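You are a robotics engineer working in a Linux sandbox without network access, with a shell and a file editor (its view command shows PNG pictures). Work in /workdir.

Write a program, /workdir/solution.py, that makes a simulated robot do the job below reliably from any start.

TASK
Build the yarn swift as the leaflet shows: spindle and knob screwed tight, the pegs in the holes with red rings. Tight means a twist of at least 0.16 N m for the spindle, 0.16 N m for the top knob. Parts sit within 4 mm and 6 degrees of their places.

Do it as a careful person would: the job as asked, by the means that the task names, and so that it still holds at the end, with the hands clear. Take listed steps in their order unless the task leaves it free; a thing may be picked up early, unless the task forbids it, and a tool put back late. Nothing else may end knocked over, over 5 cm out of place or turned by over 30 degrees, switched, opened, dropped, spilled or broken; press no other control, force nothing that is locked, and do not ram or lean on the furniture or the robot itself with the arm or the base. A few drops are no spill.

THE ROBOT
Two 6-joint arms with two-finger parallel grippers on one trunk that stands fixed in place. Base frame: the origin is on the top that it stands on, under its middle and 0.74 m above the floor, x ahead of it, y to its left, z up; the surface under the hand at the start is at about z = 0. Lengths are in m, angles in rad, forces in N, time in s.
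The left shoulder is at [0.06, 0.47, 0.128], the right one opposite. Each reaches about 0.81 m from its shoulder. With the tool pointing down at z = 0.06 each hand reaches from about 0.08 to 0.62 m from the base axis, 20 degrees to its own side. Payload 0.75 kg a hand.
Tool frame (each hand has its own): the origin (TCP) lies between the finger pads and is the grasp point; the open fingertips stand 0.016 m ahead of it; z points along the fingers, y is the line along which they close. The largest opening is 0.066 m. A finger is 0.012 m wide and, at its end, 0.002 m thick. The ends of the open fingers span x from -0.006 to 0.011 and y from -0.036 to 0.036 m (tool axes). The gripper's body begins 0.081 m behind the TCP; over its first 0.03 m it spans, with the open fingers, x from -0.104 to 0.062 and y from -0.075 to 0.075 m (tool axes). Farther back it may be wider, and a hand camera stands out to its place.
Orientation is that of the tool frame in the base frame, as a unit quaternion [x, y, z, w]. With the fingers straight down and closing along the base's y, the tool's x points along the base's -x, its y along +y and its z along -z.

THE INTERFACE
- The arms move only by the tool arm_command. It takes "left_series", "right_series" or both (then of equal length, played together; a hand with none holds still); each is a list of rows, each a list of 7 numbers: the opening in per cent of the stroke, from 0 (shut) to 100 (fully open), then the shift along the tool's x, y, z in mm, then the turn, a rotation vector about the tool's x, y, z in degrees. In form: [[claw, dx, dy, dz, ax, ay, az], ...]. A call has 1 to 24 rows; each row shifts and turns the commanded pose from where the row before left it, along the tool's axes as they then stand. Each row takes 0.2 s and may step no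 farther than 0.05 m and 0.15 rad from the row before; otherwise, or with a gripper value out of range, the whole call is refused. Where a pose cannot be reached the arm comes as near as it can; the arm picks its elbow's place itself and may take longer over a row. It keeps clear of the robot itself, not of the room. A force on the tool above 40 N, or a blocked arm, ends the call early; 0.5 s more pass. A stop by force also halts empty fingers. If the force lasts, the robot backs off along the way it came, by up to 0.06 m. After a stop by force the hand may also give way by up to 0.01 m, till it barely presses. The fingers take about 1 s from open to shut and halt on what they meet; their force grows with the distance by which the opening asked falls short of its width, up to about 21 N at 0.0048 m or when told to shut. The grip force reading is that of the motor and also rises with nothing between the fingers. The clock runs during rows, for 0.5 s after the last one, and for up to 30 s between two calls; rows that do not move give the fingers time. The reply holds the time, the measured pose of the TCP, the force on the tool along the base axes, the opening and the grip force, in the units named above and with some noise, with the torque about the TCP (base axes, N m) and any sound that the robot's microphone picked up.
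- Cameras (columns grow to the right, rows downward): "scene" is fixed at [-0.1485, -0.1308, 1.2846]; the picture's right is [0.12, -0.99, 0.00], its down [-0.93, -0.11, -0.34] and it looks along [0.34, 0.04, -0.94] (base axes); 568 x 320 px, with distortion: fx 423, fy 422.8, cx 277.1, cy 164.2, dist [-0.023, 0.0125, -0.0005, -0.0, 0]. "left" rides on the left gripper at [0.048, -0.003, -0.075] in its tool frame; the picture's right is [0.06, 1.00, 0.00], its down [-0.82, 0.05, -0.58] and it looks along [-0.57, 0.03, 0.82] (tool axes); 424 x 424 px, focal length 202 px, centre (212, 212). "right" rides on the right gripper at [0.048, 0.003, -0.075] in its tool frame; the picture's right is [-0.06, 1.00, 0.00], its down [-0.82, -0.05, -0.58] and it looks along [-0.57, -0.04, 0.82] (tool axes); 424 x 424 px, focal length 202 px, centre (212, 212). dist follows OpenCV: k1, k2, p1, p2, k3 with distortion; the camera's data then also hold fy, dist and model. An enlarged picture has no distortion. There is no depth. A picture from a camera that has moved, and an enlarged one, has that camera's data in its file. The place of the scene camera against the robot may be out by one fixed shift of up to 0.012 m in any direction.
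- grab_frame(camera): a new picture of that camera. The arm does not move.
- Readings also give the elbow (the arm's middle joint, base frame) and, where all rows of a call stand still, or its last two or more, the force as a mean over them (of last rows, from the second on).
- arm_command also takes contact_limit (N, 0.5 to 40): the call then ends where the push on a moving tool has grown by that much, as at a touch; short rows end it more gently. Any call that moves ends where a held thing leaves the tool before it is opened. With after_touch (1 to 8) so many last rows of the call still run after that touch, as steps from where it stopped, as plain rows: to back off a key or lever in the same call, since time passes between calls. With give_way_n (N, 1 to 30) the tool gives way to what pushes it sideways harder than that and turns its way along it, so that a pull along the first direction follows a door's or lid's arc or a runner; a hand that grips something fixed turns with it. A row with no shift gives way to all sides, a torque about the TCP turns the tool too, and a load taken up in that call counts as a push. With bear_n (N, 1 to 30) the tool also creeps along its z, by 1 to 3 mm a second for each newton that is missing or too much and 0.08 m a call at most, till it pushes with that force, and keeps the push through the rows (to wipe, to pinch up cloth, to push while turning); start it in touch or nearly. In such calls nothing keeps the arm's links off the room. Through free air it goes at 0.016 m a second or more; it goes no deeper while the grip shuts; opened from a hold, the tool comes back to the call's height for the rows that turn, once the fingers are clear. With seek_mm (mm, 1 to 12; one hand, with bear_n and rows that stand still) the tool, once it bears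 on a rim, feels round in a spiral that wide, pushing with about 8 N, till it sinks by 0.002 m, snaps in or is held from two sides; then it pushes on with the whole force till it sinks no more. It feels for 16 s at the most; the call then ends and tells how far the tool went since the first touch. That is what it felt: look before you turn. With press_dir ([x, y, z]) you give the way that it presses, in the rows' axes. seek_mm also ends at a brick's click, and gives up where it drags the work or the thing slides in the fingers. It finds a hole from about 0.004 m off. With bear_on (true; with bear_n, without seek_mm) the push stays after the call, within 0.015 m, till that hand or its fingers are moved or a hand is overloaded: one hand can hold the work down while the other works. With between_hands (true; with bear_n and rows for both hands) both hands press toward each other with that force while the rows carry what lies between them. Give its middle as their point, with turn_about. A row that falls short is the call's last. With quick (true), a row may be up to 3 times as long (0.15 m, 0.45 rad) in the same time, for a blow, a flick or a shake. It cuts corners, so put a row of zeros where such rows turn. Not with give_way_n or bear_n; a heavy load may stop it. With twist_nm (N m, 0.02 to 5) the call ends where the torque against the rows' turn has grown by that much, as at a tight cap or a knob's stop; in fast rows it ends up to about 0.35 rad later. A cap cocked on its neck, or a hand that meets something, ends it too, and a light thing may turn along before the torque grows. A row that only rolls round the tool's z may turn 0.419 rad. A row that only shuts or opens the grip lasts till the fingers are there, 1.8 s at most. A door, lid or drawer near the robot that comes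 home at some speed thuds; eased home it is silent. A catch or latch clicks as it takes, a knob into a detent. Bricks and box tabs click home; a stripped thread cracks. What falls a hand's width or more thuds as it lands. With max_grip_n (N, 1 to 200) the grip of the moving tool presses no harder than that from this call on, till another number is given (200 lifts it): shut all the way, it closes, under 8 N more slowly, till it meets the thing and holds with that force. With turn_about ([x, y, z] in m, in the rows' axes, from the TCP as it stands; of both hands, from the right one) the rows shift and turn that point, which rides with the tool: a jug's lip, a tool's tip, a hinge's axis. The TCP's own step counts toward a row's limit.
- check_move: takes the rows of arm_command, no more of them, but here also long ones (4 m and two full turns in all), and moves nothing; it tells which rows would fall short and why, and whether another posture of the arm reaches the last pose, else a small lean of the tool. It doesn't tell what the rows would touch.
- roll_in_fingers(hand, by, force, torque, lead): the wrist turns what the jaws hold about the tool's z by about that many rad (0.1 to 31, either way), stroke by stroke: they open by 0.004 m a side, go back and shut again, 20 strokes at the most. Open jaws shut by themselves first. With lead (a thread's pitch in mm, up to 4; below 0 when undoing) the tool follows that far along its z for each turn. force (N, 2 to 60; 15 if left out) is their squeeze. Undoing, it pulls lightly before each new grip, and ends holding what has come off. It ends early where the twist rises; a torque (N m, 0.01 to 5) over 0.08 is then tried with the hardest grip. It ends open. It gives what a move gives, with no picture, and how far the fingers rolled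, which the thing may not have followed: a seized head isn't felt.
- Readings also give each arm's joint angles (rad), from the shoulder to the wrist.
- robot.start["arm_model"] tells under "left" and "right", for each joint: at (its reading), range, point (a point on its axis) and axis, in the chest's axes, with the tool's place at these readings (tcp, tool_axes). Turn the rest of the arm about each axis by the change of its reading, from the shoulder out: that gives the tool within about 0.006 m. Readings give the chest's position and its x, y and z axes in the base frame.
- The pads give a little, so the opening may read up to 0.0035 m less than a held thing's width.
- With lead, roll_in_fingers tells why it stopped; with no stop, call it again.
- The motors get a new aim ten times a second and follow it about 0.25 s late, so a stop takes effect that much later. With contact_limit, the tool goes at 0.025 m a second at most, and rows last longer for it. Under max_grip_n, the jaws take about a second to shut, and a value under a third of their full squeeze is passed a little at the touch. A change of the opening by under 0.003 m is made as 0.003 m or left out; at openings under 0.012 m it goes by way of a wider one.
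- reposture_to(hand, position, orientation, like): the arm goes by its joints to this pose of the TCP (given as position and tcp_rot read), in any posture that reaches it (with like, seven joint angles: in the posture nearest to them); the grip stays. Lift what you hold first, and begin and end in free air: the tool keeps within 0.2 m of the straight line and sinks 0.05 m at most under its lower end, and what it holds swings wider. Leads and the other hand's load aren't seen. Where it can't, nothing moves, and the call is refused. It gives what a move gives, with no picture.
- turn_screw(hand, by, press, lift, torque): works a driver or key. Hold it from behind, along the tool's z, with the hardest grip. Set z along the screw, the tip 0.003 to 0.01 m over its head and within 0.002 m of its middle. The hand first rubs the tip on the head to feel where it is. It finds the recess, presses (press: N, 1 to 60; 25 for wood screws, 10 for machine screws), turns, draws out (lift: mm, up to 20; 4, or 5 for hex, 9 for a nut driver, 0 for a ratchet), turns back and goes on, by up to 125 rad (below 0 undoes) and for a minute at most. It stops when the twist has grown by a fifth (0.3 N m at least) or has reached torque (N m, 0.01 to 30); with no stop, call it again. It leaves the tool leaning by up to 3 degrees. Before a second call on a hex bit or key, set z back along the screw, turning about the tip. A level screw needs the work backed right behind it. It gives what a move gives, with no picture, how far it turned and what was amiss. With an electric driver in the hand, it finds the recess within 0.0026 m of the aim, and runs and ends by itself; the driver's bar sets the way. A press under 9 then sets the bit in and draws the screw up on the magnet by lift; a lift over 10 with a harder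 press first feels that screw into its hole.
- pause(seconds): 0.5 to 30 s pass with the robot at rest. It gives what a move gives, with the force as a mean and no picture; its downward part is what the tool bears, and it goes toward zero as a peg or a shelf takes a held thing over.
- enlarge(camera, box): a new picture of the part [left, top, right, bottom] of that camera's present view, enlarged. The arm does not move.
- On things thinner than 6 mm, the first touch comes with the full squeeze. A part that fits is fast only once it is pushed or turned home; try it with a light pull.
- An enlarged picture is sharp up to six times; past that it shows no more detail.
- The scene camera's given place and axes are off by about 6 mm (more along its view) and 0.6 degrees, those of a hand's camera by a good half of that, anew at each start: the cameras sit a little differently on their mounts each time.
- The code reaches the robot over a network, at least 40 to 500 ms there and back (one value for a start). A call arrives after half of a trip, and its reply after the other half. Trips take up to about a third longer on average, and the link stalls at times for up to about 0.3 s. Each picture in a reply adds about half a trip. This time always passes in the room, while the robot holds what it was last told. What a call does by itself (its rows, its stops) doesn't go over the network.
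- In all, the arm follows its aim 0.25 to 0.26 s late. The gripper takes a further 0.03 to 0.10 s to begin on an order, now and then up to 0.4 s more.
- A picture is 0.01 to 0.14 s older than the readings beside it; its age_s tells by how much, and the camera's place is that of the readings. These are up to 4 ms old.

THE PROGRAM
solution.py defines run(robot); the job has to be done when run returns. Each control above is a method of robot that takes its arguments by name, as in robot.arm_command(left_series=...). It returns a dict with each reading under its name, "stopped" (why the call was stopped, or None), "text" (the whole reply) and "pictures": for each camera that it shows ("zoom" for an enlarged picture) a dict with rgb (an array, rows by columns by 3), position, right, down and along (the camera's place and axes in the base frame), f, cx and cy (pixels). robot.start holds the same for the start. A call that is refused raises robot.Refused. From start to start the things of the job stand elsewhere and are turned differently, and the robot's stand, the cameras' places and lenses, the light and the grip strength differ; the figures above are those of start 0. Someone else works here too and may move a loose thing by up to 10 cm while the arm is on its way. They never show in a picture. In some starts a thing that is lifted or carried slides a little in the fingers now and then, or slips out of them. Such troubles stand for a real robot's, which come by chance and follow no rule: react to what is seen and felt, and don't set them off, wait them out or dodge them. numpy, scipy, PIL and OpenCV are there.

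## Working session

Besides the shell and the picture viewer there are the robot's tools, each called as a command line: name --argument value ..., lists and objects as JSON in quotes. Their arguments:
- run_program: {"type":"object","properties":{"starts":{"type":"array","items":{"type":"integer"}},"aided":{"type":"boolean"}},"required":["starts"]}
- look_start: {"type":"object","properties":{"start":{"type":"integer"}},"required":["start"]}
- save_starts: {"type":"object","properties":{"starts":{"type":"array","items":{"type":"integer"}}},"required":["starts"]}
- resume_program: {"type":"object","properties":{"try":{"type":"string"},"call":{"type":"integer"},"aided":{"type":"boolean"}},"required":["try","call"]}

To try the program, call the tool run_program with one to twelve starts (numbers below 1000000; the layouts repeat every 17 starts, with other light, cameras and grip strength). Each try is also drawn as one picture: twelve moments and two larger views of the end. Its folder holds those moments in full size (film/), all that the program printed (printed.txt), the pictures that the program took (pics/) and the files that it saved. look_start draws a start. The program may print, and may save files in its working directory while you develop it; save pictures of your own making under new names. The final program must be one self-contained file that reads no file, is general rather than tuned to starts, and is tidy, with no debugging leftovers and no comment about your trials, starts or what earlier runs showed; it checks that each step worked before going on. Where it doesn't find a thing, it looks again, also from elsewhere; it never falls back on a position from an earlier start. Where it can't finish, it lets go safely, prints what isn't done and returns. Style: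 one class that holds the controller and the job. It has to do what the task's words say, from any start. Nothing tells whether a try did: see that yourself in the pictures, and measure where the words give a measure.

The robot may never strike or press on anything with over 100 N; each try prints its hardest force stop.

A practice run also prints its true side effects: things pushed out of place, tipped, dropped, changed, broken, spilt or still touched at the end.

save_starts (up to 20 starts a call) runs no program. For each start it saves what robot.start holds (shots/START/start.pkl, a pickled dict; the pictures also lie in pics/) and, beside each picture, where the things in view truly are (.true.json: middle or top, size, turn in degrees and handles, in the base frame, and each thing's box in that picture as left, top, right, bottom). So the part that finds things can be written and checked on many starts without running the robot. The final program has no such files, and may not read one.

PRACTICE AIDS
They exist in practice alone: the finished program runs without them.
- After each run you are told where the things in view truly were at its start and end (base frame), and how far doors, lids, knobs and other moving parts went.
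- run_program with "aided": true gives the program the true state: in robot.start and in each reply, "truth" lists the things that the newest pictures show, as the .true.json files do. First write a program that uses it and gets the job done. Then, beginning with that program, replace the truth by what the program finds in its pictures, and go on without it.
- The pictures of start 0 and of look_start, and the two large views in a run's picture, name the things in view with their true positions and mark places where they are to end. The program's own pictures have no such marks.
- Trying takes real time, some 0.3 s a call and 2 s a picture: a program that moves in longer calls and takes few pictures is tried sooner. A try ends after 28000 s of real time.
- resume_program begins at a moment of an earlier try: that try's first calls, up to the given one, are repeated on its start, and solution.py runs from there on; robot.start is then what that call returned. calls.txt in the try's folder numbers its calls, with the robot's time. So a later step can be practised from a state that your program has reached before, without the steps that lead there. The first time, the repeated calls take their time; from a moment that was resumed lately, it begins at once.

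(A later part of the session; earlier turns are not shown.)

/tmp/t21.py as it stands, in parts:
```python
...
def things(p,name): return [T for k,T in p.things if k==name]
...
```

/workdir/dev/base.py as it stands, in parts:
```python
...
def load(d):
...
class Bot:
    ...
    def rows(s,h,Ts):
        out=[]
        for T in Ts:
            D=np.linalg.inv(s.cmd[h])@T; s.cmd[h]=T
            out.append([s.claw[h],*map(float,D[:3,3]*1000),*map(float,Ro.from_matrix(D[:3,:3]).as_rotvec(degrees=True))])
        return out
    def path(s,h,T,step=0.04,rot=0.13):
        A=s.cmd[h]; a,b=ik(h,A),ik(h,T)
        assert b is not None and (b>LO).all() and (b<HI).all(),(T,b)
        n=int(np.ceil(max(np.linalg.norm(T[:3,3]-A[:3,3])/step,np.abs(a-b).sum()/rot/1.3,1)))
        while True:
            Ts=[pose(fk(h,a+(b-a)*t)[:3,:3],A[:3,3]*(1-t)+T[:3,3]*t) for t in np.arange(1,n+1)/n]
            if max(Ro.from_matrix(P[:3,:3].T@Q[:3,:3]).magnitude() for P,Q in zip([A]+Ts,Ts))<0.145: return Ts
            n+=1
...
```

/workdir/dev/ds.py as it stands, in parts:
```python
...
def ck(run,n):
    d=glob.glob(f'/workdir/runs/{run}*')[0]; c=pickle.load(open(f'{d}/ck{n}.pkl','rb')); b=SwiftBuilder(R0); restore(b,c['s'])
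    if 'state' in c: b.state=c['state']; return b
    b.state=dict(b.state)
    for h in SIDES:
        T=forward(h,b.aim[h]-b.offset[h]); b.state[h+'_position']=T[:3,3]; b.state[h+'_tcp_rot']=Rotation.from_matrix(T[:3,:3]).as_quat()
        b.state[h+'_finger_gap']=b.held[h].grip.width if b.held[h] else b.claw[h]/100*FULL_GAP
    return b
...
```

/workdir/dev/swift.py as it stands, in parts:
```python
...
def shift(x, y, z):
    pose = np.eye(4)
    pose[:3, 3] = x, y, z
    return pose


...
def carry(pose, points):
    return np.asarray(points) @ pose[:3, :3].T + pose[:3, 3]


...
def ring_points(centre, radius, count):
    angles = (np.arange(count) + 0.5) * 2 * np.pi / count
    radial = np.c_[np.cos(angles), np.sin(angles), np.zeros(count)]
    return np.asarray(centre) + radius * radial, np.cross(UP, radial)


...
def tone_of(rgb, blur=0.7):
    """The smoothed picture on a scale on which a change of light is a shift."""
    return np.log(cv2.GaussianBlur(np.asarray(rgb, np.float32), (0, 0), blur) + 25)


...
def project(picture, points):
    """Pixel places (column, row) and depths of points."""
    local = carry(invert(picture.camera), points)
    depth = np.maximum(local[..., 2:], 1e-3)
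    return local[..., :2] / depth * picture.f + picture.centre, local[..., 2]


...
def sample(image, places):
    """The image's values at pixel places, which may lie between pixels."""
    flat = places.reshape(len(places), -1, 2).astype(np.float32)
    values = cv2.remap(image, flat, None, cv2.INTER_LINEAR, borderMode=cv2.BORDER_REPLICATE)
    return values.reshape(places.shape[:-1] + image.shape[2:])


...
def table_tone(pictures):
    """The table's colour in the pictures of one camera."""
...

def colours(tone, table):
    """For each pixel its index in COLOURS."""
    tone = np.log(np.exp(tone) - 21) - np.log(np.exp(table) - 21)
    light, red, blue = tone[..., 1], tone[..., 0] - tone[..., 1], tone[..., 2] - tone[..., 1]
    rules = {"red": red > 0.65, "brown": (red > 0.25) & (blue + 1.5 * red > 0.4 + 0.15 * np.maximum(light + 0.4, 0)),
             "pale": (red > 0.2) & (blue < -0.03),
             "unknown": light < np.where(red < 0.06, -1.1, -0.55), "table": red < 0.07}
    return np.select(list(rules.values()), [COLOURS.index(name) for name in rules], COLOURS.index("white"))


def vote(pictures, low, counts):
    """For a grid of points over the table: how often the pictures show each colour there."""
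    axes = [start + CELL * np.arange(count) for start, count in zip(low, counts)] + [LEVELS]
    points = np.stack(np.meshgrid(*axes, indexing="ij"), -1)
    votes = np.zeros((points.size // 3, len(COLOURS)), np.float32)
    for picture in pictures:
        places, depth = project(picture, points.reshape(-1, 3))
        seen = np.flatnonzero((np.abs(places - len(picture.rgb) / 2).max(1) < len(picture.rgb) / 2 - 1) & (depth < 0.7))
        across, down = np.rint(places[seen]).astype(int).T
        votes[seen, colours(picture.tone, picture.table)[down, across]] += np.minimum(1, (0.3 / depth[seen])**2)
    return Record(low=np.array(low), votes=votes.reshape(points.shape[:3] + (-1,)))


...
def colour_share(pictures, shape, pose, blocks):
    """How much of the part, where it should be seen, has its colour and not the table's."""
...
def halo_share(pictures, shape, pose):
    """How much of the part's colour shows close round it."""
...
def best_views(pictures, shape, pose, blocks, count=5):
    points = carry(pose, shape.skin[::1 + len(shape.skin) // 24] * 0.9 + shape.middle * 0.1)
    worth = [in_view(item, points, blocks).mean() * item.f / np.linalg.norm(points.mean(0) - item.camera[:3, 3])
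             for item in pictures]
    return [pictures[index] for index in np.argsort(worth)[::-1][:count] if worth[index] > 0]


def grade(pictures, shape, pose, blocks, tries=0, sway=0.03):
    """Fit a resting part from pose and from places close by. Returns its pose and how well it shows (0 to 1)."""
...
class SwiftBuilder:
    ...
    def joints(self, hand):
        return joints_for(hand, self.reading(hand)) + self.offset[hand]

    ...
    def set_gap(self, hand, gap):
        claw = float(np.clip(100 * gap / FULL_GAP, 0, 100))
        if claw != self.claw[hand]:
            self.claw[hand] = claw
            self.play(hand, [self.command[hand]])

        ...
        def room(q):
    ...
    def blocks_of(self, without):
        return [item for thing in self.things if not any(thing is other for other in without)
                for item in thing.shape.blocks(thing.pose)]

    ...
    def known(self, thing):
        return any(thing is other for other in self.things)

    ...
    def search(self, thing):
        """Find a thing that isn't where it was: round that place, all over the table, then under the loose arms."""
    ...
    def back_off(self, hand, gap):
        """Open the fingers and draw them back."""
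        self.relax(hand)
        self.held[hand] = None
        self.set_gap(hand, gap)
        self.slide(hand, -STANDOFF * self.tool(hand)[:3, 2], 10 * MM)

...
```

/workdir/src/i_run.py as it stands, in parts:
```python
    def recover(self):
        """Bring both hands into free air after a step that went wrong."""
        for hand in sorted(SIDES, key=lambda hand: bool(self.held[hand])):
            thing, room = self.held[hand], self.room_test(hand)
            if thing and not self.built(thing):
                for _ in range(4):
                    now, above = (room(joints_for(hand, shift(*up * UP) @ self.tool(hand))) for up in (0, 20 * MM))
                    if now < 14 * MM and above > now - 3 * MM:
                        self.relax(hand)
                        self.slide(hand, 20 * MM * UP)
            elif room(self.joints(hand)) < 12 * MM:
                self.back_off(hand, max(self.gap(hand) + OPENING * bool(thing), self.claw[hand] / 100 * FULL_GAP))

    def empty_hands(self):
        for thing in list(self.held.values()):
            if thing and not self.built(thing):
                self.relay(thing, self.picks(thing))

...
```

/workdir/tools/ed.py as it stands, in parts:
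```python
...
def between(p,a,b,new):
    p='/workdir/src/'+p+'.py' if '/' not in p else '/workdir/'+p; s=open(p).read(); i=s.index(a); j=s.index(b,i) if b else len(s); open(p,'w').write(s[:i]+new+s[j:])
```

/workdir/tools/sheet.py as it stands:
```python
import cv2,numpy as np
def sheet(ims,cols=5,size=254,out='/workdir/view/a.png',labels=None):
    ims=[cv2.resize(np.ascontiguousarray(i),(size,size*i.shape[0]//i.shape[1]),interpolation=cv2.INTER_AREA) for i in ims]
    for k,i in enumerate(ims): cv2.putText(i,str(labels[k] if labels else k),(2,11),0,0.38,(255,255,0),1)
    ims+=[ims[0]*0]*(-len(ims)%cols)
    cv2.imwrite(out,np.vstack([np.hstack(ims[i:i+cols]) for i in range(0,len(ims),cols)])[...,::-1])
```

View /workdir/runs/038_start122/film.png

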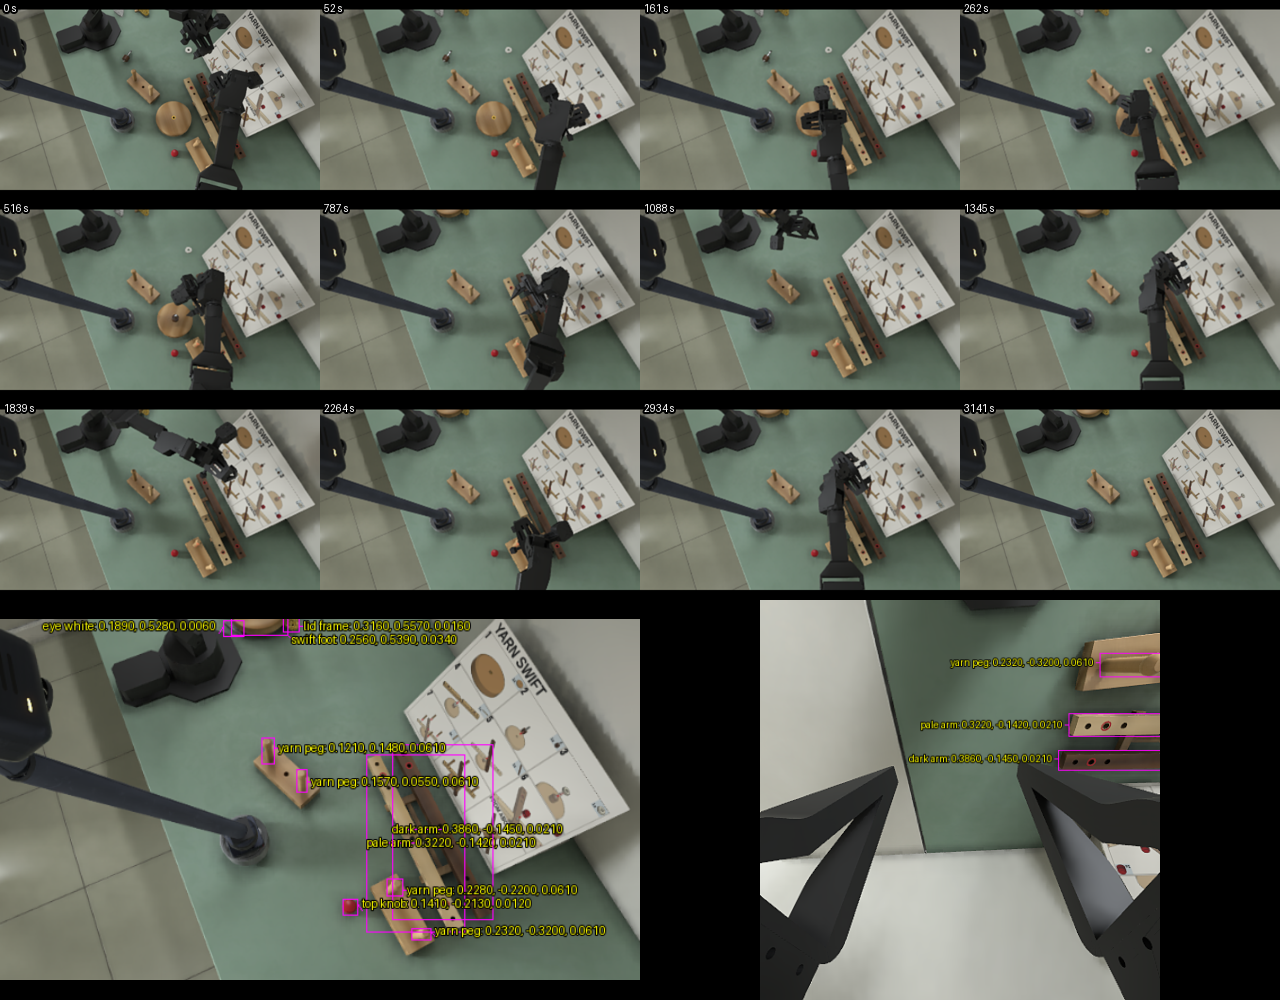

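```bash
cd /workdir && cat dev/ds.py | head -80; cat > /tmp/a.py <<'E'
from dev.ds import *
run='038_start134'; b=ck(run,62)
P=[Record(**d) for d in pickle.load(open(f'runs/{run}/first.pkl','rb'))]
for p in P: p.rgb=cv2.imdecode(p.rgb,1); p.tone=tone_of(p.rgb)
s=SHAPES['washer']; pose=shift(.3085,.1755,0.001)
V=best_views(P,s,pose,())
pose,q=fit(V,s,pose,[0.01,0.01,0.003,.03,.03,.1])
print(q,colour_share(V,s,pose,()),halo_share(V,s,pose),b.table)
pal=np.array([[0,0,0],[0,160,0],[255,255,255],[230,200,120],[120,60,20],[255,0,0]],np.uint8); rows=[[],[]]
for p in V:
    c=project(p,carry(pose,s.middle))[0].astype(int); x,y=np.clip(c-40,0,344); cr=p.rgb[y:y+80,x:x+80]
    t=np.log(np.exp(sample(p.tone,project(p,carry(pose,ring_points([0,0,.008],.011,12)[0]))[0]))-21)-np.log(np.exp(p.table)-21)
    print(p.hand,np.median(np.c_[t[:,1],t[:,0]-t[:,1],t[:,2]-t[:,1]],0).round(3))
    rows[0].append(cv2.resize(cr,(240,240))); rows[1].append(cv2.resize(pal[colours(p.tone,p.table)][y:y+80,x:x+80],(240,240),interpolation=0))
cv2.imwrite('view/a.png',np.vstack([np.hstack(r) for r in rows])[...,::-1])
E
tools/py /tmp/a.py
```

```text
import sys; sys.path[:0]=['/workdir/dev','/workdir/tools']
import pickle,glob
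from truth import *
from sheet import sheet
np.set_printoptions(precision=2,suppress=True,linewidth=200)
def dataset(start):
    d=pickle.load(open(sorted(glob.glob(f'/workdir/runs/*_start{start}/data.pkl'))[-1],'rb'))
    for p in d['P']+[p for c in d['close'] for p in c[2]]: p.rgb=cv2.imdecode(p.rgb,1)
    return d
STARTS=[18,19,21,22,24,26,27,28,30,31,32,33]
def tone(p):
    p.tone=np.log(cv2.GaussianBlur(p.rgb.astype(np.float32),(0,0),0.7)+25); return p
def draw(p,items,scale=1):
    im=cv2.resize(p.rgb,None,fx=scale,fy=scale,interpolation=cv2.INTER_CUBIC)
    for shape,pose in items:
        pts,_=outline(p,shape,pose)
        for u in project(p,carry(pose,pts))[0]: cv2.circle(im,tuple((((u+.5)*scale-.5)*16).astype(int)),12,(0,0,255),-1,cv2.LINE_AA,4)
    return im
class R0: start=pickle.load(open('/workdir/shots/0/start.pkl','rb'))
def builder(st,fresh=False):
    b=SwiftBuilder(R0); f=f'/tmp/b{st}.pkl'
    if os.path.exists(f) and not fresh: restore(b,pickle.load(open(f,'rb'))); return b
    d=dataset(st); P=[tone(p) for p in d['P']]; b.offset=d['offset']; b.mount=d['mount']
    for h in SIDES:
        b.table[h]=table_tone([p for p in P if p.hand==h])
    for p in P: p.table=b.table[p.hand]
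    b.furniture=leaflets(d['X']); b.take_stock(P); pickle.dump(snapshot(b),open(f,'wb')); return b
def fmt(g): return f'{g.hand[0]}{[i for v in GRIPS.values() for i,x in enumerate(v) if x is g.grip][0]}:{g.cost:.1f}'
def topview(b,extra=()):
    k=500; im=np.full((340,600,3),255,np.uint8); uv=lambda p:np.c_[(0.5-p[:,1])*k,(0.66-p[:,0])*k]
    bare=cv2.resize((b.bare>0.8).astype(np.uint8),None,fx=2,fy=2,interpolation=0)[::-1,::-1][:340,:600]; im[:bare.shape[0],:bare.shape[1]][bare>0]=(200,235,200)
    col={'pale':(220,150,40),'brown':(100,50,0),'red':(255,0,0),'white':(0,0,255)}
    for t in sorted(b.things,key=lambda t:t.name=='peg'):
        cv2.polylines(im,[(cv2.convexHull(uv(carry(t.pose,t.shape.skin)).astype(np.float32))*8).astype(int)],True,(0,0,0) if t.name=='peg' else col[t.shape.colour],1,cv2.LINE_AA,3)
    return im
def pic(run,n):
    d=glob.glob(f'/workdir/runs/{run}*')[0] if '/' not in str(run) else run
    p=Record(**pickle.load(open(f'{d}/p/{n}.pkl','rb'))); p.rgb=cv2.imdecode(p.rgb,1); return tone(p)
def show(run,ns,over=True,cols=4,size=300,scale=2):
    ims=[]
    for n in ns:
        p=pic(run,n); ims.append(draw(p,[(SHAPES[k],T) for k,T in p.things] if over else [],scale))
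    sheet(ims,cols,size,labels=ns)
def ck(run,n):
    d=glob.glob(f'/workdir/runs/{run}*')[0]; c=pickle.load(open(f'{d}/ck{n}.pkl','rb')); b=SwiftBuilder(R0); restore(b,c['s'])
    if 'state' in c: b.state=c['state']; return b
    b.state=dict(b.state)
    for h in SIDES:
        T=forward(h,b.aim[h]-b.offset[h]); b.state[h+'_position']=T[:3,3]; b.state[h+'_tcp_rot']=Rotation.from_matrix(T[:3,:3]).as_quat()
        b.state[h+'_finger_gap']=b.held[h].grip.width if b.held[h] else b.claw[h]/100*FULL_GAP
    return b
def raw_pics(run,b,lo,hi):
    """pictures from pics/ with file numbers lo..hi"""
    import json; from PIL import Image
    d=glob.glob(f'/workdir/runs/{run}*')[0]; out=[]
    for f in sorted(glob.glob(d+'/pics/*.json'),key=lambda f:int(os.path.basename(f).split('_')[0])):
        n,cam=os.path.basename(f)[:-5].split('_')[:2]
        if not lo<=int(n)<=hi or cam not in SIDES: continue
        s=json.load(open(f)); p=Record(n=int(n),hand=cam,rgb=np.array(Image.open(f[:-5]+'.png').convert('RGB')),f=s['f'],told=b.told_camera(s),centre=np.array([s['cx'],s['cy']])-0.5,table=b.table[cam])
        tone(p); b.place_camera(p); o=OTHER[cam]
        p.robot=np.vstack([arm_balls(cam,joints_for(cam,p.tool),FULL_GAP)[0],arm_balls(o,joints_for(o,pointing([0.27,0.54*SIDES[o],0.28],0)),FULL_GAP)[0]]); out.append(p)
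    return out
0.650132382967499 0.07015902712815715 0.0 {'right': array([5.03, 5.06, 4.86], dtype=float32), 'left': array([5.22, 5.27, 5.08], dtype=float32)}
left [0.4  0.05 0.21]
left [0.4  0.05 0.16]
left [0.4  0.05 0.21]
left [0.4  0.05 0.21]
left [0.4  0.05 0.21]
```

View /workdir/view/a.png

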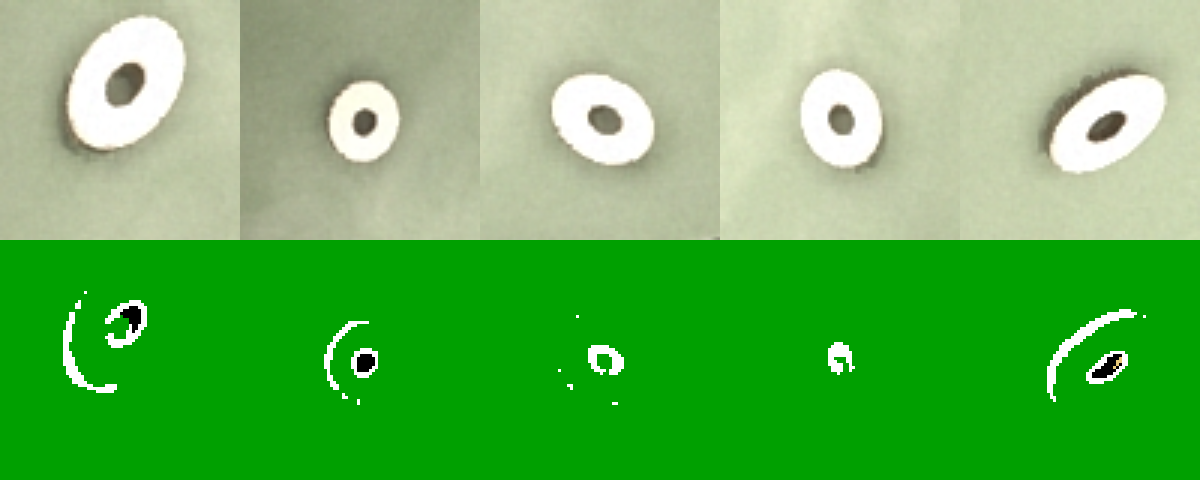

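```bash
cd /workdir && cat > /tmp/col.py <<'E'
from dev.ds import *
import re
def load(run):
    n=sorted(int(re.search(r'ck(\d+)',f)[1]) for f in glob.glob(f'runs/{run}/ck*.pkl'))[1]; b=ck(run,n)
    P=[Record(**d) for d in pickle.load(open(f'runs/{run}/first.pkl','rb'))]
    for p in P: p.rgb=cv2.imdecode(p.rgb,1); p.tone=tone_of(p.rgb)
    return b,P
RUNS=[f.split('/')[1] for f in sorted(glob.glob('runs/03[4-9]_*/first.pkl')) if len(glob.glob(os.path.dirname(f)+'/ck*.pkl'))>1 and os.path.exists(os.path.dirname(f)+'/ck0.pkl')]
if __name__=='__main__':
  for run in RUNS:
    b,P=load(run); row=[]
    w=b.parts['washer']
    if run=='038_start134': w.pose=shift(.3085,.1755,0.001); b.things.append(w)
    for t in [b.foot,*b.parts.values(),b.pegs[0],b.pegs[2]]:
        if not b.known(t): row.append('  - '); continue
        bl=b.blocks_of([t]); V=best_views(P,t.shape,t.pose,bl); row.append('%.2f'%colour_share(V,t.shape,t.pose,bl))
    ws=''
    if b.known(w):
        V=best_views(P,w.shape,w.pose,())
        T=[np.log(np.exp(sample(p.tone,project(p,carry(w.pose,ring_points([0,0,.008],.011,12)[0]))[0]))-21)-np.log(np.exp(p.table)-21) for p in V]; t=np.vstack(T)
        ws=np.median(np.c_[t[:,1],t[:,0]-t[:,1],t[:,2]-t[:,1]],0)
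    print(run[-3:],*row,ws,*[(np.exp(b.table[h])-25).round(0).astype(int) for h in SIDES])
E
tools/py /tmp/col.py
```

```text
102 1.00 0.99 0.98 0.87 1.00 1.00 1.00 0.99 [0.49 0.14 0.1 ] [103 113  88] [107 119  92]
106 1.00 0.98 0.96 0.87 0.93   -  1.00 0.99  [ 96 110  94] [108 127 111]
107 1.00 0.98 0.98 0.87 0.97 1.00 1.00 0.95 [0.46 0.16 0.09] [110 132 112] [103 126 110]
109 1.00 0.98 0.97 0.91 0.99 1.00 1.00 1.00 [0.54 0.15 0.1 ] [ 93 104  82] [106 119  97]
110 1.00 0.99 0.98 0.88 0.99 0.99 1.00 1.00 [0.35 0.15 0.09] [ 92 109  87] [110 124  95]
111 0.99 0.98 0.97 0.89 0.99 0.98 0.96 0.98 [0.55 0.13 0.11] [ 92 105  90] [105 116  97]
112 0.99 0.98 0.97 0.87 0.92 1.00 0.99 1.00 [0.51 0.14 0.11] [111 126 102] [112 123  98]
113 1.00 0.99 0.97 0.83 0.99 0.96 1.00 1.00 [0.51 0.13 0.11] [115 127 101] [130 138 108]
115 1.00 0.98 0.98 0.85 0.91 1.00 1.00 0.98 [0.45 0.15 0.1 ] [105 115  91] [109 126 104]
116 0.99 0.98 0.99 0.87 0.93 1.00 0.88 0.95 [0.42 0.15 0.09] [100 121 101] [113 133 111]
117 1.00 0.99 0.96 0.87 0.94 1.00 0.99 0.99 [0.52 0.16 0.1 ] [75 89 76] [ 80 103  90]
118 1.00 0.98 0.96 0.87 0.99 1.00 1.00 0.90 [0.33 0.16 0.08] [106 120  98] [ 92 106  87]
119 0.99 0.98 0.97 0.88 1.00 1.00 0.91 0.98 [0.43 0.16 0.09] [106 132 115] [120 144 124]
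120 1.00 0.99 0.98 0.90 1.00 0.99 0.99 1.00 [0.29 0.15 0.08] [89 99 81] [110 122  99]
121 1.00 0.98 0.94 0.88 0.99 0.99 1.00 1.00 [ 0.47  0.21 -0.01] [103 114  93] [ 96 105  83]
122 1.00 0.99 0.97 0.81 0.96 1.00 1.00 0.99 [0.49 0.16 0.09] [ 99 112  96] [106 124 107]
124 1.00 0.98 0.94 0.81 0.92 1.00 1.00 1.00 [0.62 0.14 0.11] [109 121  97] [101 113  89]
125 1.00 0.99 0.94 0.83 0.99 0.99 1.00 1.00 [0.51 0.15 0.1 ] [ 98 111  87] [ 97 110  87]
126 1.00 0.99 0.95 0.89 0.99 0.99 1.00 1.00 [0.57 0.14 0.11] [114 132 112] [86 95 77]
127 1.00 0.98 0.95 0.87 0.99 0.98 1.00 1.00 [0.45 0.15 0.1 ] [115 131 106] [114 126  98]
129 0.99 0.98 0.98 0.82 0.93 1.00 0.95 0.95 [0.39 0.15 0.09] [101 115  93] [114 132 110]
131 0.99 0.99 0.97 0.81 0.99 0.99 1.00 0.99 [0.56 0.16 0.1 ] [ 95 108  90] [ 96 116  99]
133 1.00 0.98 0.98 0.89 0.94 1.00 1.00 1.00 [0.5  0.15 0.09] [ 98 111  93] [116 134 114]
134 1.00 0.99 0.91 0.84 0.94 0.06 0.99 0.99 [0.4  0.05 0.21] [128 133 104] [160 169 136]
```

```bash
cd /workdir && cat > /tmp/e.py <<'E'
from tools.ed import *
between('c_y','def colours(','def vote(','''def colours(tone, table):
    """For each pixel its index in COLOURS."""
    glaring = tone[..., 0] > np.log(246 + 25)  # its red is cut off
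    tone = np.log(np.exp(tone) - 21) - np.log(np.exp(table) - 21)
    light, red, blue = tone[..., 1], tone[..., 0] - tone[..., 1], tone[..., 2] - tone[..., 1]
    rules = {"red": red > 0.65,
             "brown": (red > 0.25) & (blue + 1.5 * red > 0.4 + 0.15 * np.maximum(light + 0.4, 0)),
             "pale": ((red > 0.2) | glaring) & (blue < -0.03),
             "unknown": light < np.where(red < 0.06, -1.1, -0.55),
             "table": (red < 0.07) & ~glaring}
    return np.select(list(rules.values()), [COLOURS.index(name) for name in rules], COLOURS.index("white"))


''')
between('i_run','''            elif room(self.joints(hand)) < 12 * MM:''','    def empty_hands','''                continue
            gap = self.claw[hand] / 100 * FULL_GAP
            if self.gap(hand) > gap + 3 * MM:  # the fingers are shut on something that is to stay
                gap = self.gap(hand) + OPENING
            if room(self.joints(hand)) < 12 * MM:
                self.back_off(hand, gap)
            self.set_gap(hand, gap)

''')
E
PYTHONPATH=. python3 /tmp/e.py; sed -n 1,22p src/i_run.py; cp /tmp/col.py dev/col.py; cat > /tmp/a.py <<'E'
from dev.col import *
for run in ['038_start134','038_start119','036_start113','038_start121','036_start117']:
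  b,P=load(run); raw=[p.rgb for p in P]; w=b.parts['washer']
  if run=='038_start134': w.pose=shift(.3085,.1755,0.001); b.things.append(w)
  for target in (60,None,175,200):
    for h in SIDES:
        g=target/(np.exp(b.table[h][1])-25) if target else 1
        for p,r in zip(P,raw):
            if p.hand==h: p.rgb=np.clip(r*g,0,255).astype(np.uint8); p.tone=tone_of(p.rgb)
        tb=table_tone([p for p in P if p.hand==h])
        for p in P:
            if p.hand==h: p.table=tb
    row=[]
    for t in [b.foot,*b.parts.values(),b.pegs[0],b.pegs[2],b.racks[0]]:
        bl=b.blocks_of([t]); V=best_views(P,t.shape,t.pose,bl); row.append('%.2f/%.2f'%(colour_share(V,t.shape,t.pose,bl),grade(V,t.shape,t.pose,bl)[1]))
    print(run[-3:],target,*row)
E
tools/py /tmp/a.py
```

```text
    def recover(self):
        """Bring both hands into free air after a step that went wrong."""
        for hand in sorted(SIDES, key=lambda hand: bool(self.held[hand])):
            thing, room = self.held[hand], self.room_test(hand)
            if thing and not self.built(thing):
                for _ in range(4):
                    now, above = (room(joints_for(hand, shift(*up * UP) @ self.tool(hand))) for up in (0, 20 * MM))
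                    if now < 14 * MM and above > now - 3 * MM:
                        self.relax(hand)
                        self.slide(hand, 20 * MM * UP)
                continue
            gap = self.claw[hand] / 100 * FULL_GAP
            if self.gap(hand) > gap + 3 * MM:  # the fingers are shut on something that is to stay
                gap = self.gap(hand) + OPENING
            if room(self.joints(hand)) < 12 * MM:
                self.back_off(hand, gap)
            self.set_gap(hand, gap)

    def empty_hands(self):
        for thing in list(self.held.values()):
            if thing and not self.built(thing):
134 60 1.00/0.70 0.99/0.71 0.90/0.60 0.83/0.55 0.94/0.54 0.06/0.05 0.99/0.38 0.99/0.63 1.00/0.57
134 None 1.00/0.72 0.99/0.72 0.91/0.64 0.84/0.57 0.94/0.54 0.87/0.58 0.99/0.40 0.99/0.67 1.00/0.59
134 175 1.00/0.72 0.99/0.72 0.90/0.64 0.84/0.57 0.94/0.53 0.89/0.58 0.99/0.41 0.99/0.67 1.00/0.59
134 200 1.00/0.72 0.98/0.71 0.90/0.64 0.83/0.57 0.95/0.53 0.90/0.54 0.99/0.40 0.99/0.67 0.99/0.57
119 60 0.99/0.78 0.97/0.71 0.97/0.71 0.86/0.52 1.00/0.70 1.00/0.68 0.91/0.53 0.97/0.72 0.99/0.84
119 None 0.99/0.79 0.99/0.73 0.97/0.74 0.88/0.55 1.00/0.71 1.00/0.67 0.96/0.57 0.98/0.74 1.00/0.85
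119 175 0.99/0.78 0.95/0.68 0.98/0.74 0.88/0.55 1.00/0.71 1.00/0.66 0.86/0.51 0.90/0.67 0.99/0.85
119 200 0.97/0.77 0.86/0.61 0.97/0.74 0.87/0.55 1.00/0.71 1.00/0.64 0.81/0.48 0.86/0.64 0.98/0.84
113 60 1.00/0.70 0.98/0.73 0.97/0.77 0.84/0.50 0.98/0.69 0.93/0.60 1.00/0.55 1.00/0.61 1.00/0.79
113 None 1.00/0.72 0.99/0.74 0.97/0.79 0.83/0.52 0.99/0.69 0.98/0.64 1.00/0.58 1.00/0.64 1.00/0.82
113 175 1.00/0.72 0.99/0.74 0.97/0.79 0.83/0.52 0.99/0.69 0.96/0.61 1.00/0.59 1.00/0.65 1.00/0.83
113 200 1.00/0.72 0.98/0.73 0.97/0.79 0.83/0.53 0.98/0.68 0.97/0.59 1.00/0.59 1.00/0.65 1.00/0.82
121 60 1.00/0.73 0.98/0.63 0.94/0.58 0.87/0.52 0.99/0.68 0.98/0.69 1.00/0.51 1.00/0.59 1.00/0.75
121 None 1.00/0.74 0.98/0.62 0.94/0.60 0.88/0.54 0.99/0.68 0.99/0.69 1.00/0.54 1.00/0.62 1.00/0.77
121 175 1.00/0.74 0.83/0.51 0.94/0.60 0.88/0.55 0.99/0.68 0.99/0.57 1.00/0.55 1.00/0.63 1.00/0.77
121 200 1.00/0.74 0.73/0.44 0.94/0.60 0.88/0.55 0.99/0.68 0.99/0.43 0.99/0.54 1.00/0.63 0.96/0.72
117 60 1.00/0.77 0.99/0.68 0.96/0.68 0.87/0.47 0.94/0.52 1.00/0.65 0.99/0.46 0.99/0.65 1.00/0.63
117 None 1.00/0.77 0.99/0.69 0.96/0.70 0.87/0.49 0.94/0.53 1.00/0.65 0.99/0.48 0.99/0.66 0.99/0.65
117 175 1.00/0.76 0.99/0.68 0.96/0.71 0.86/0.49 0.94/0.53 1.00/0.65 0.99/0.49 0.82/0.54 0.99/0.66
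117 200 0.99/0.75 0.95/0.64 0.96/0.72 0.87/0.50 0.94/0.53 1.00/0.64 0.99/0.49 0.71/0.46 0.99/0.66
```

```bash
cd /workdir && for s in 129 131 133; do echo $s; grep "=====\|TROUBLE\|EXC" runs/038_start$s/out.txt | cut -c1-120; done; grep -h " regrip \| home " runs/038_*/out.txt | awk '$3=="home" || $4<0.55 || 1' | grep -v "regrip 0.[5-9].* \[ *-\?[0-3]\.[0-9]* *-\?[0-3]\." | head -50
```

```text
129
0 0 ===== finding the parts real 0 cpu 0
62 125 ===== putting on the spindle real 275 cpu 28
169 399 TROUBLE the place of the spindle was out of reach
169 399 ===== putting on the spindle real 663 cpu 41
278 642 TROUBLE the place of the spindle was out of reach
278 642 ===== putting on the spindle real 973 cpu 54
446 1014 ===== tightening the spindle real 1339 cpu 84
646 1472 ===== putting on the washer real 1813 cpu 102
686 1553 ===== putting on the pale arm real 1883 cpu 107
740 1708 ===== putting on the dark arm real 2101 cpu 159
795 1860 ===== putting on the knob real 2282 cpu 172
864 2013 ===== tightening the knob real 2510 cpu 185
981 2305 ===== setting a peg in the pale arm real 2959 cpu 192
1046 2496 ===== setting a peg in the pale arm real 3217 cpu 206
1115 2693 ===== setting a peg in the dark arm real 3505 cpu 224
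1176 2873 ===== setting a peg in the dark arm real 3749 cpu 237
1219 2976 ===== the last look real 3918 cpu 247
1262 3110 ===== done real 4053 cpu 255
131
0 0 ===== finding the parts real 0 cpu 0
62 102 ===== putting on the spindle real 213 cpu 21
200 396 ===== tightening the spindle real 685 cpu 35
408 778 TROUBLE the spindle slipped out of the right hand
410 781 ===== tightening the spindle real 1185 cpu 53
456 840 ===== putting on the washer real 1244 cpu 57
492 901 ===== putting on the pale arm real 1306 cpu 63
546 1038 ===== putting on the dark arm real 1507 cpu 115
600 1156 ===== putting on the knob real 1657 cpu 126
654 1281 ===== tightening the knob real 1811 cpu 131
768 1524 ===== setting a peg in the pale arm real 2181 cpu 138
883 1806 ===== setting a peg in the pale arm real 2611 cpu 184
936 1927 ===== setting a peg in the dark arm real 2766 cpu 195
976 2004 ===== setting a peg in the dark arm real 2884 cpu 207
1026 2119 ===== the last look real 3056 cpu 215
1074 2265 ===== done real 3212 cpu 222
1074 2265 ===== done real 3212 cpu 222
133
0 0 ===== finding the parts real 0 cpu 0
62 107 ===== putting on the spindle real 258 cpu 37
89 206 TROUBLE the spindle swung round in the fingers
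89 206 ===== putting on the spindle real 401 cpu 48
164 395 TROUBLE the thread of the spindle does not catch
166 398 ===== putting on the spindle real 761 cpu 81
195 469 ===== tightening the spindle real 874 cpu 85
283 661 ===== putting on the washer real 1101 cpu 92
329 748 ===== putting on the pale arm real 1182 cpu 99
378 871 ===== putting on the dark arm real 1376 cpu 146
452 1048 ===== putting on the knob real 1589 cpu 159
529 1218 ===== tightening the knob real 1786 cpu 168
662 1504 ===== setting a peg in the pale arm real 2213 cpu 175
716 1610 ===== setting a peg in the pale arm real 2356 cpu 190
776 1761 ===== setting a peg in the dark arm real 2572 cpu 202
831 1914 ===== setting a peg in the dark arm real 2747 cpu 214
883 2050 ===== the last look real 2925 cpu 225
924 2170 ===== done real 3062 cpu 231
924 2170 ===== done real 3062 cpu 231
150 291 home [-0.47  9.35  0.  ] [-2.14  6.55  3.97] [-0.1, -6.5, -0.7]
162 316 home [-2.11 11.1   0.  ] [-3.25 10.1   5.08] [-1.1, -11.3, 6.6]
174 340 home [-3.47 13.47  0.  ] [-5.25  5.96  6.24] [0.6, -5.5, -0.2]
186 363 home [-3.6   9.14  0.  ] [-6.18  7.09  6.84] [1.4, -6.6, 3.3]
198 388 home [-3.06 11.63  0.  ] [-5.84  6.39  7.81] [0.6, -7.3, 2.3]
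483 1016 home [0.14 7.14 0.  ] [0.19 6.57 4.5 ] [-2.1, -6.9, 1.7]
495 1040 home [ 0.47 11.22  0.  ] [-2.41  9.19  5.54] [0.5, -8.8, 3.0]
507 1065 home [-0.49 13.35  0.  ] [-5.04  9.29  6.87] [1.9, -7.9, 3.0]
526 1088 home [-1.82  7.91  0.  ] [-2.03  7.83 10.68] [-0.9, -7.9, 0.8]
167 330 home [1.69 7.12 0.  ] [0.61 6.35 2.93] [-1.6, -7.1, 1.6]
175 348 regrip 0.49 [-0.79  0.09 -0.11]
179 354 home [1.63 8.63 0.  ] [-1.55  6.47  4.82] [-1.8, -6.3, 0.3]
191 378 home [-0.62 12.16  0.  ] [-1.3  10.66  5.87] [1.3, 0.1, 3.9]
205 406 home [ 0.07 14.92  0.  ] [-2.34  9.5   7.35] [-3.0, -8.8, 4.7]
531 1104 home [3.24 7.51 0.  ] [3.01 7.4  7.55] [-6.1, -10.0, 6.3]
194 448 home [-4.03  6.93  0.  ] [-3.29  7.12  2.93] [0.2, -9.1, 5.7]
207 476 home [-6.82 13.11  0.  ] [-2.52  6.94  4.24] [-1.0, -7.1, 2.6]
219 501 home [-4.61 12.96  0.  ] [-4.07  9.83  5.55] [-0.4, -10.8, 7.1]
227 520 regrip 0.49 [ 0.69 -2.06 -0.02]
231 527 home [-4.31 18.57  0.  ] [-3.18  8.12  6.58] [-0.2, -6.5, 1.0]
564 1319 home [3.68 8.3  0.  ] [3.57 8.18 5.85] [-4.6, -11.8, 6.4]
576 1344 home [ 4.1  12.53  0.  ] [-2.58  8.89  5.72] [-0.1, -9.9, 4.5]
171 426 home [-1.82  9.72  0.  ] [-3.41  6.07  5.19] [0.7, -7.6, 2.1]
183 455 home [-4.3   9.41  0.  ] [-5.79  5.27  6.43] [1.0, -6.0, -0.5]
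195 487 home [-4.99  6.38  0.  ] [-5.07  6.57  7.18] [-0.2, -10.2, 4.1]
176 360 home [-5.27 11.63  0.  ] [-3.89  7.68  3.99] [-1.1, -7.6, 2.3]
189 387 home [-3.81 13.33  0.  ] [-2.65  7.13  5.54] [-0.9, -7.1, -0.1]
200 411 home [-4.13  7.07  0.  ] [-3.63  7.34  6.46] [1.5, -5.2, 1.5]
530 1087 regrip 0.43 [-1.24 -0.09  0.83]
537 1100 home [0.7  7.01 0.  ] [ 0.92  6.92 12.04] [-4.0, -9.6, 3.1]
164 339 home [-2.06 12.02  0.  ] [-4.84  5.65  2.21] [0.9, -3.9, -0.7]
176 363 home [-5.19 10.5   0.  ] [-4.09  6.01  3.  ] [0.3, -6.1, -0.2]
188 388 home [-3.89 12.55  0.  ] [-4.99  6.82  3.13] [0.8, -5.6, 0.3]
200 413 home [-5.65 12.29  0.  ] [-5.97  7.66  4.85] [-1.3, -8.0, 2.3]
487 1023 home [-1.65  7.01  0.  ] [-1.74  6.75  5.69] [-2.7, -8.9, 2.5]
499 1047 home [-4.3  12.79  0.  ] [-4.43  9.96  7.84] [-2.3, -10.8, 2.6]
515 1066 regrip 0.43 [-1.57  2.14  0.86]
518 1072 home [-3.98 11.33  0.  ] [-4.68  9.3  12.43] [-1.4, -7.6, -0.8]
200 433 home [1.72 9.44 0.  ] [-0.29  5.72  4.59] [-1.0, -9.1, 4.7]
208 452 regrip 0.44 [ 0.49  0.2  -0.35]
215 465 home [0.32 9.04 0.  ] [-2.01  5.31  3.84] [-0.8, -7.1, 1.9]
226 489 home [-4.17  7.45  0.  ] [-5.06  6.11  5.72] [0.8, -8.6, 1.9]
493 1091 home [-1.1   9.02  0.  ] [-3.2   6.53  2.8 ] [0.5, -8.1, 1.5]
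505 1116 home [-2.8  11.92  0.  ] [-3.02  8.15  5.1 ] [-1.3, -10.7, 3.1]
517 1141 home [-3.3  14.91  0.  ] [-9.78  7.33  5.04] [3.0, -9.9, 4.0]
529 1167 home [-6.63 12.16  0.  ] [-10.06   7.58   5.8 ] [2.8, -7.4, 3.3]
160 342 home [2.31 8.75 0.  ] [0.03 7.62 3.66] [-2.2, -8.3, 2.8]
173 369 home [ 0.82 10.02  0.  ] [-1.23  8.98  5.15] [-4.1, -8.4, 4.2]
187 401 home [-1.26 13.7   0.  ] [-3.28  9.14  6.29] [-1.7, -8.5, 4.3]
199 427 home [-2.47 12.94  0.  ] [-3.41 10.6   7.96] [-3.1, -9.3, 4.3]
```

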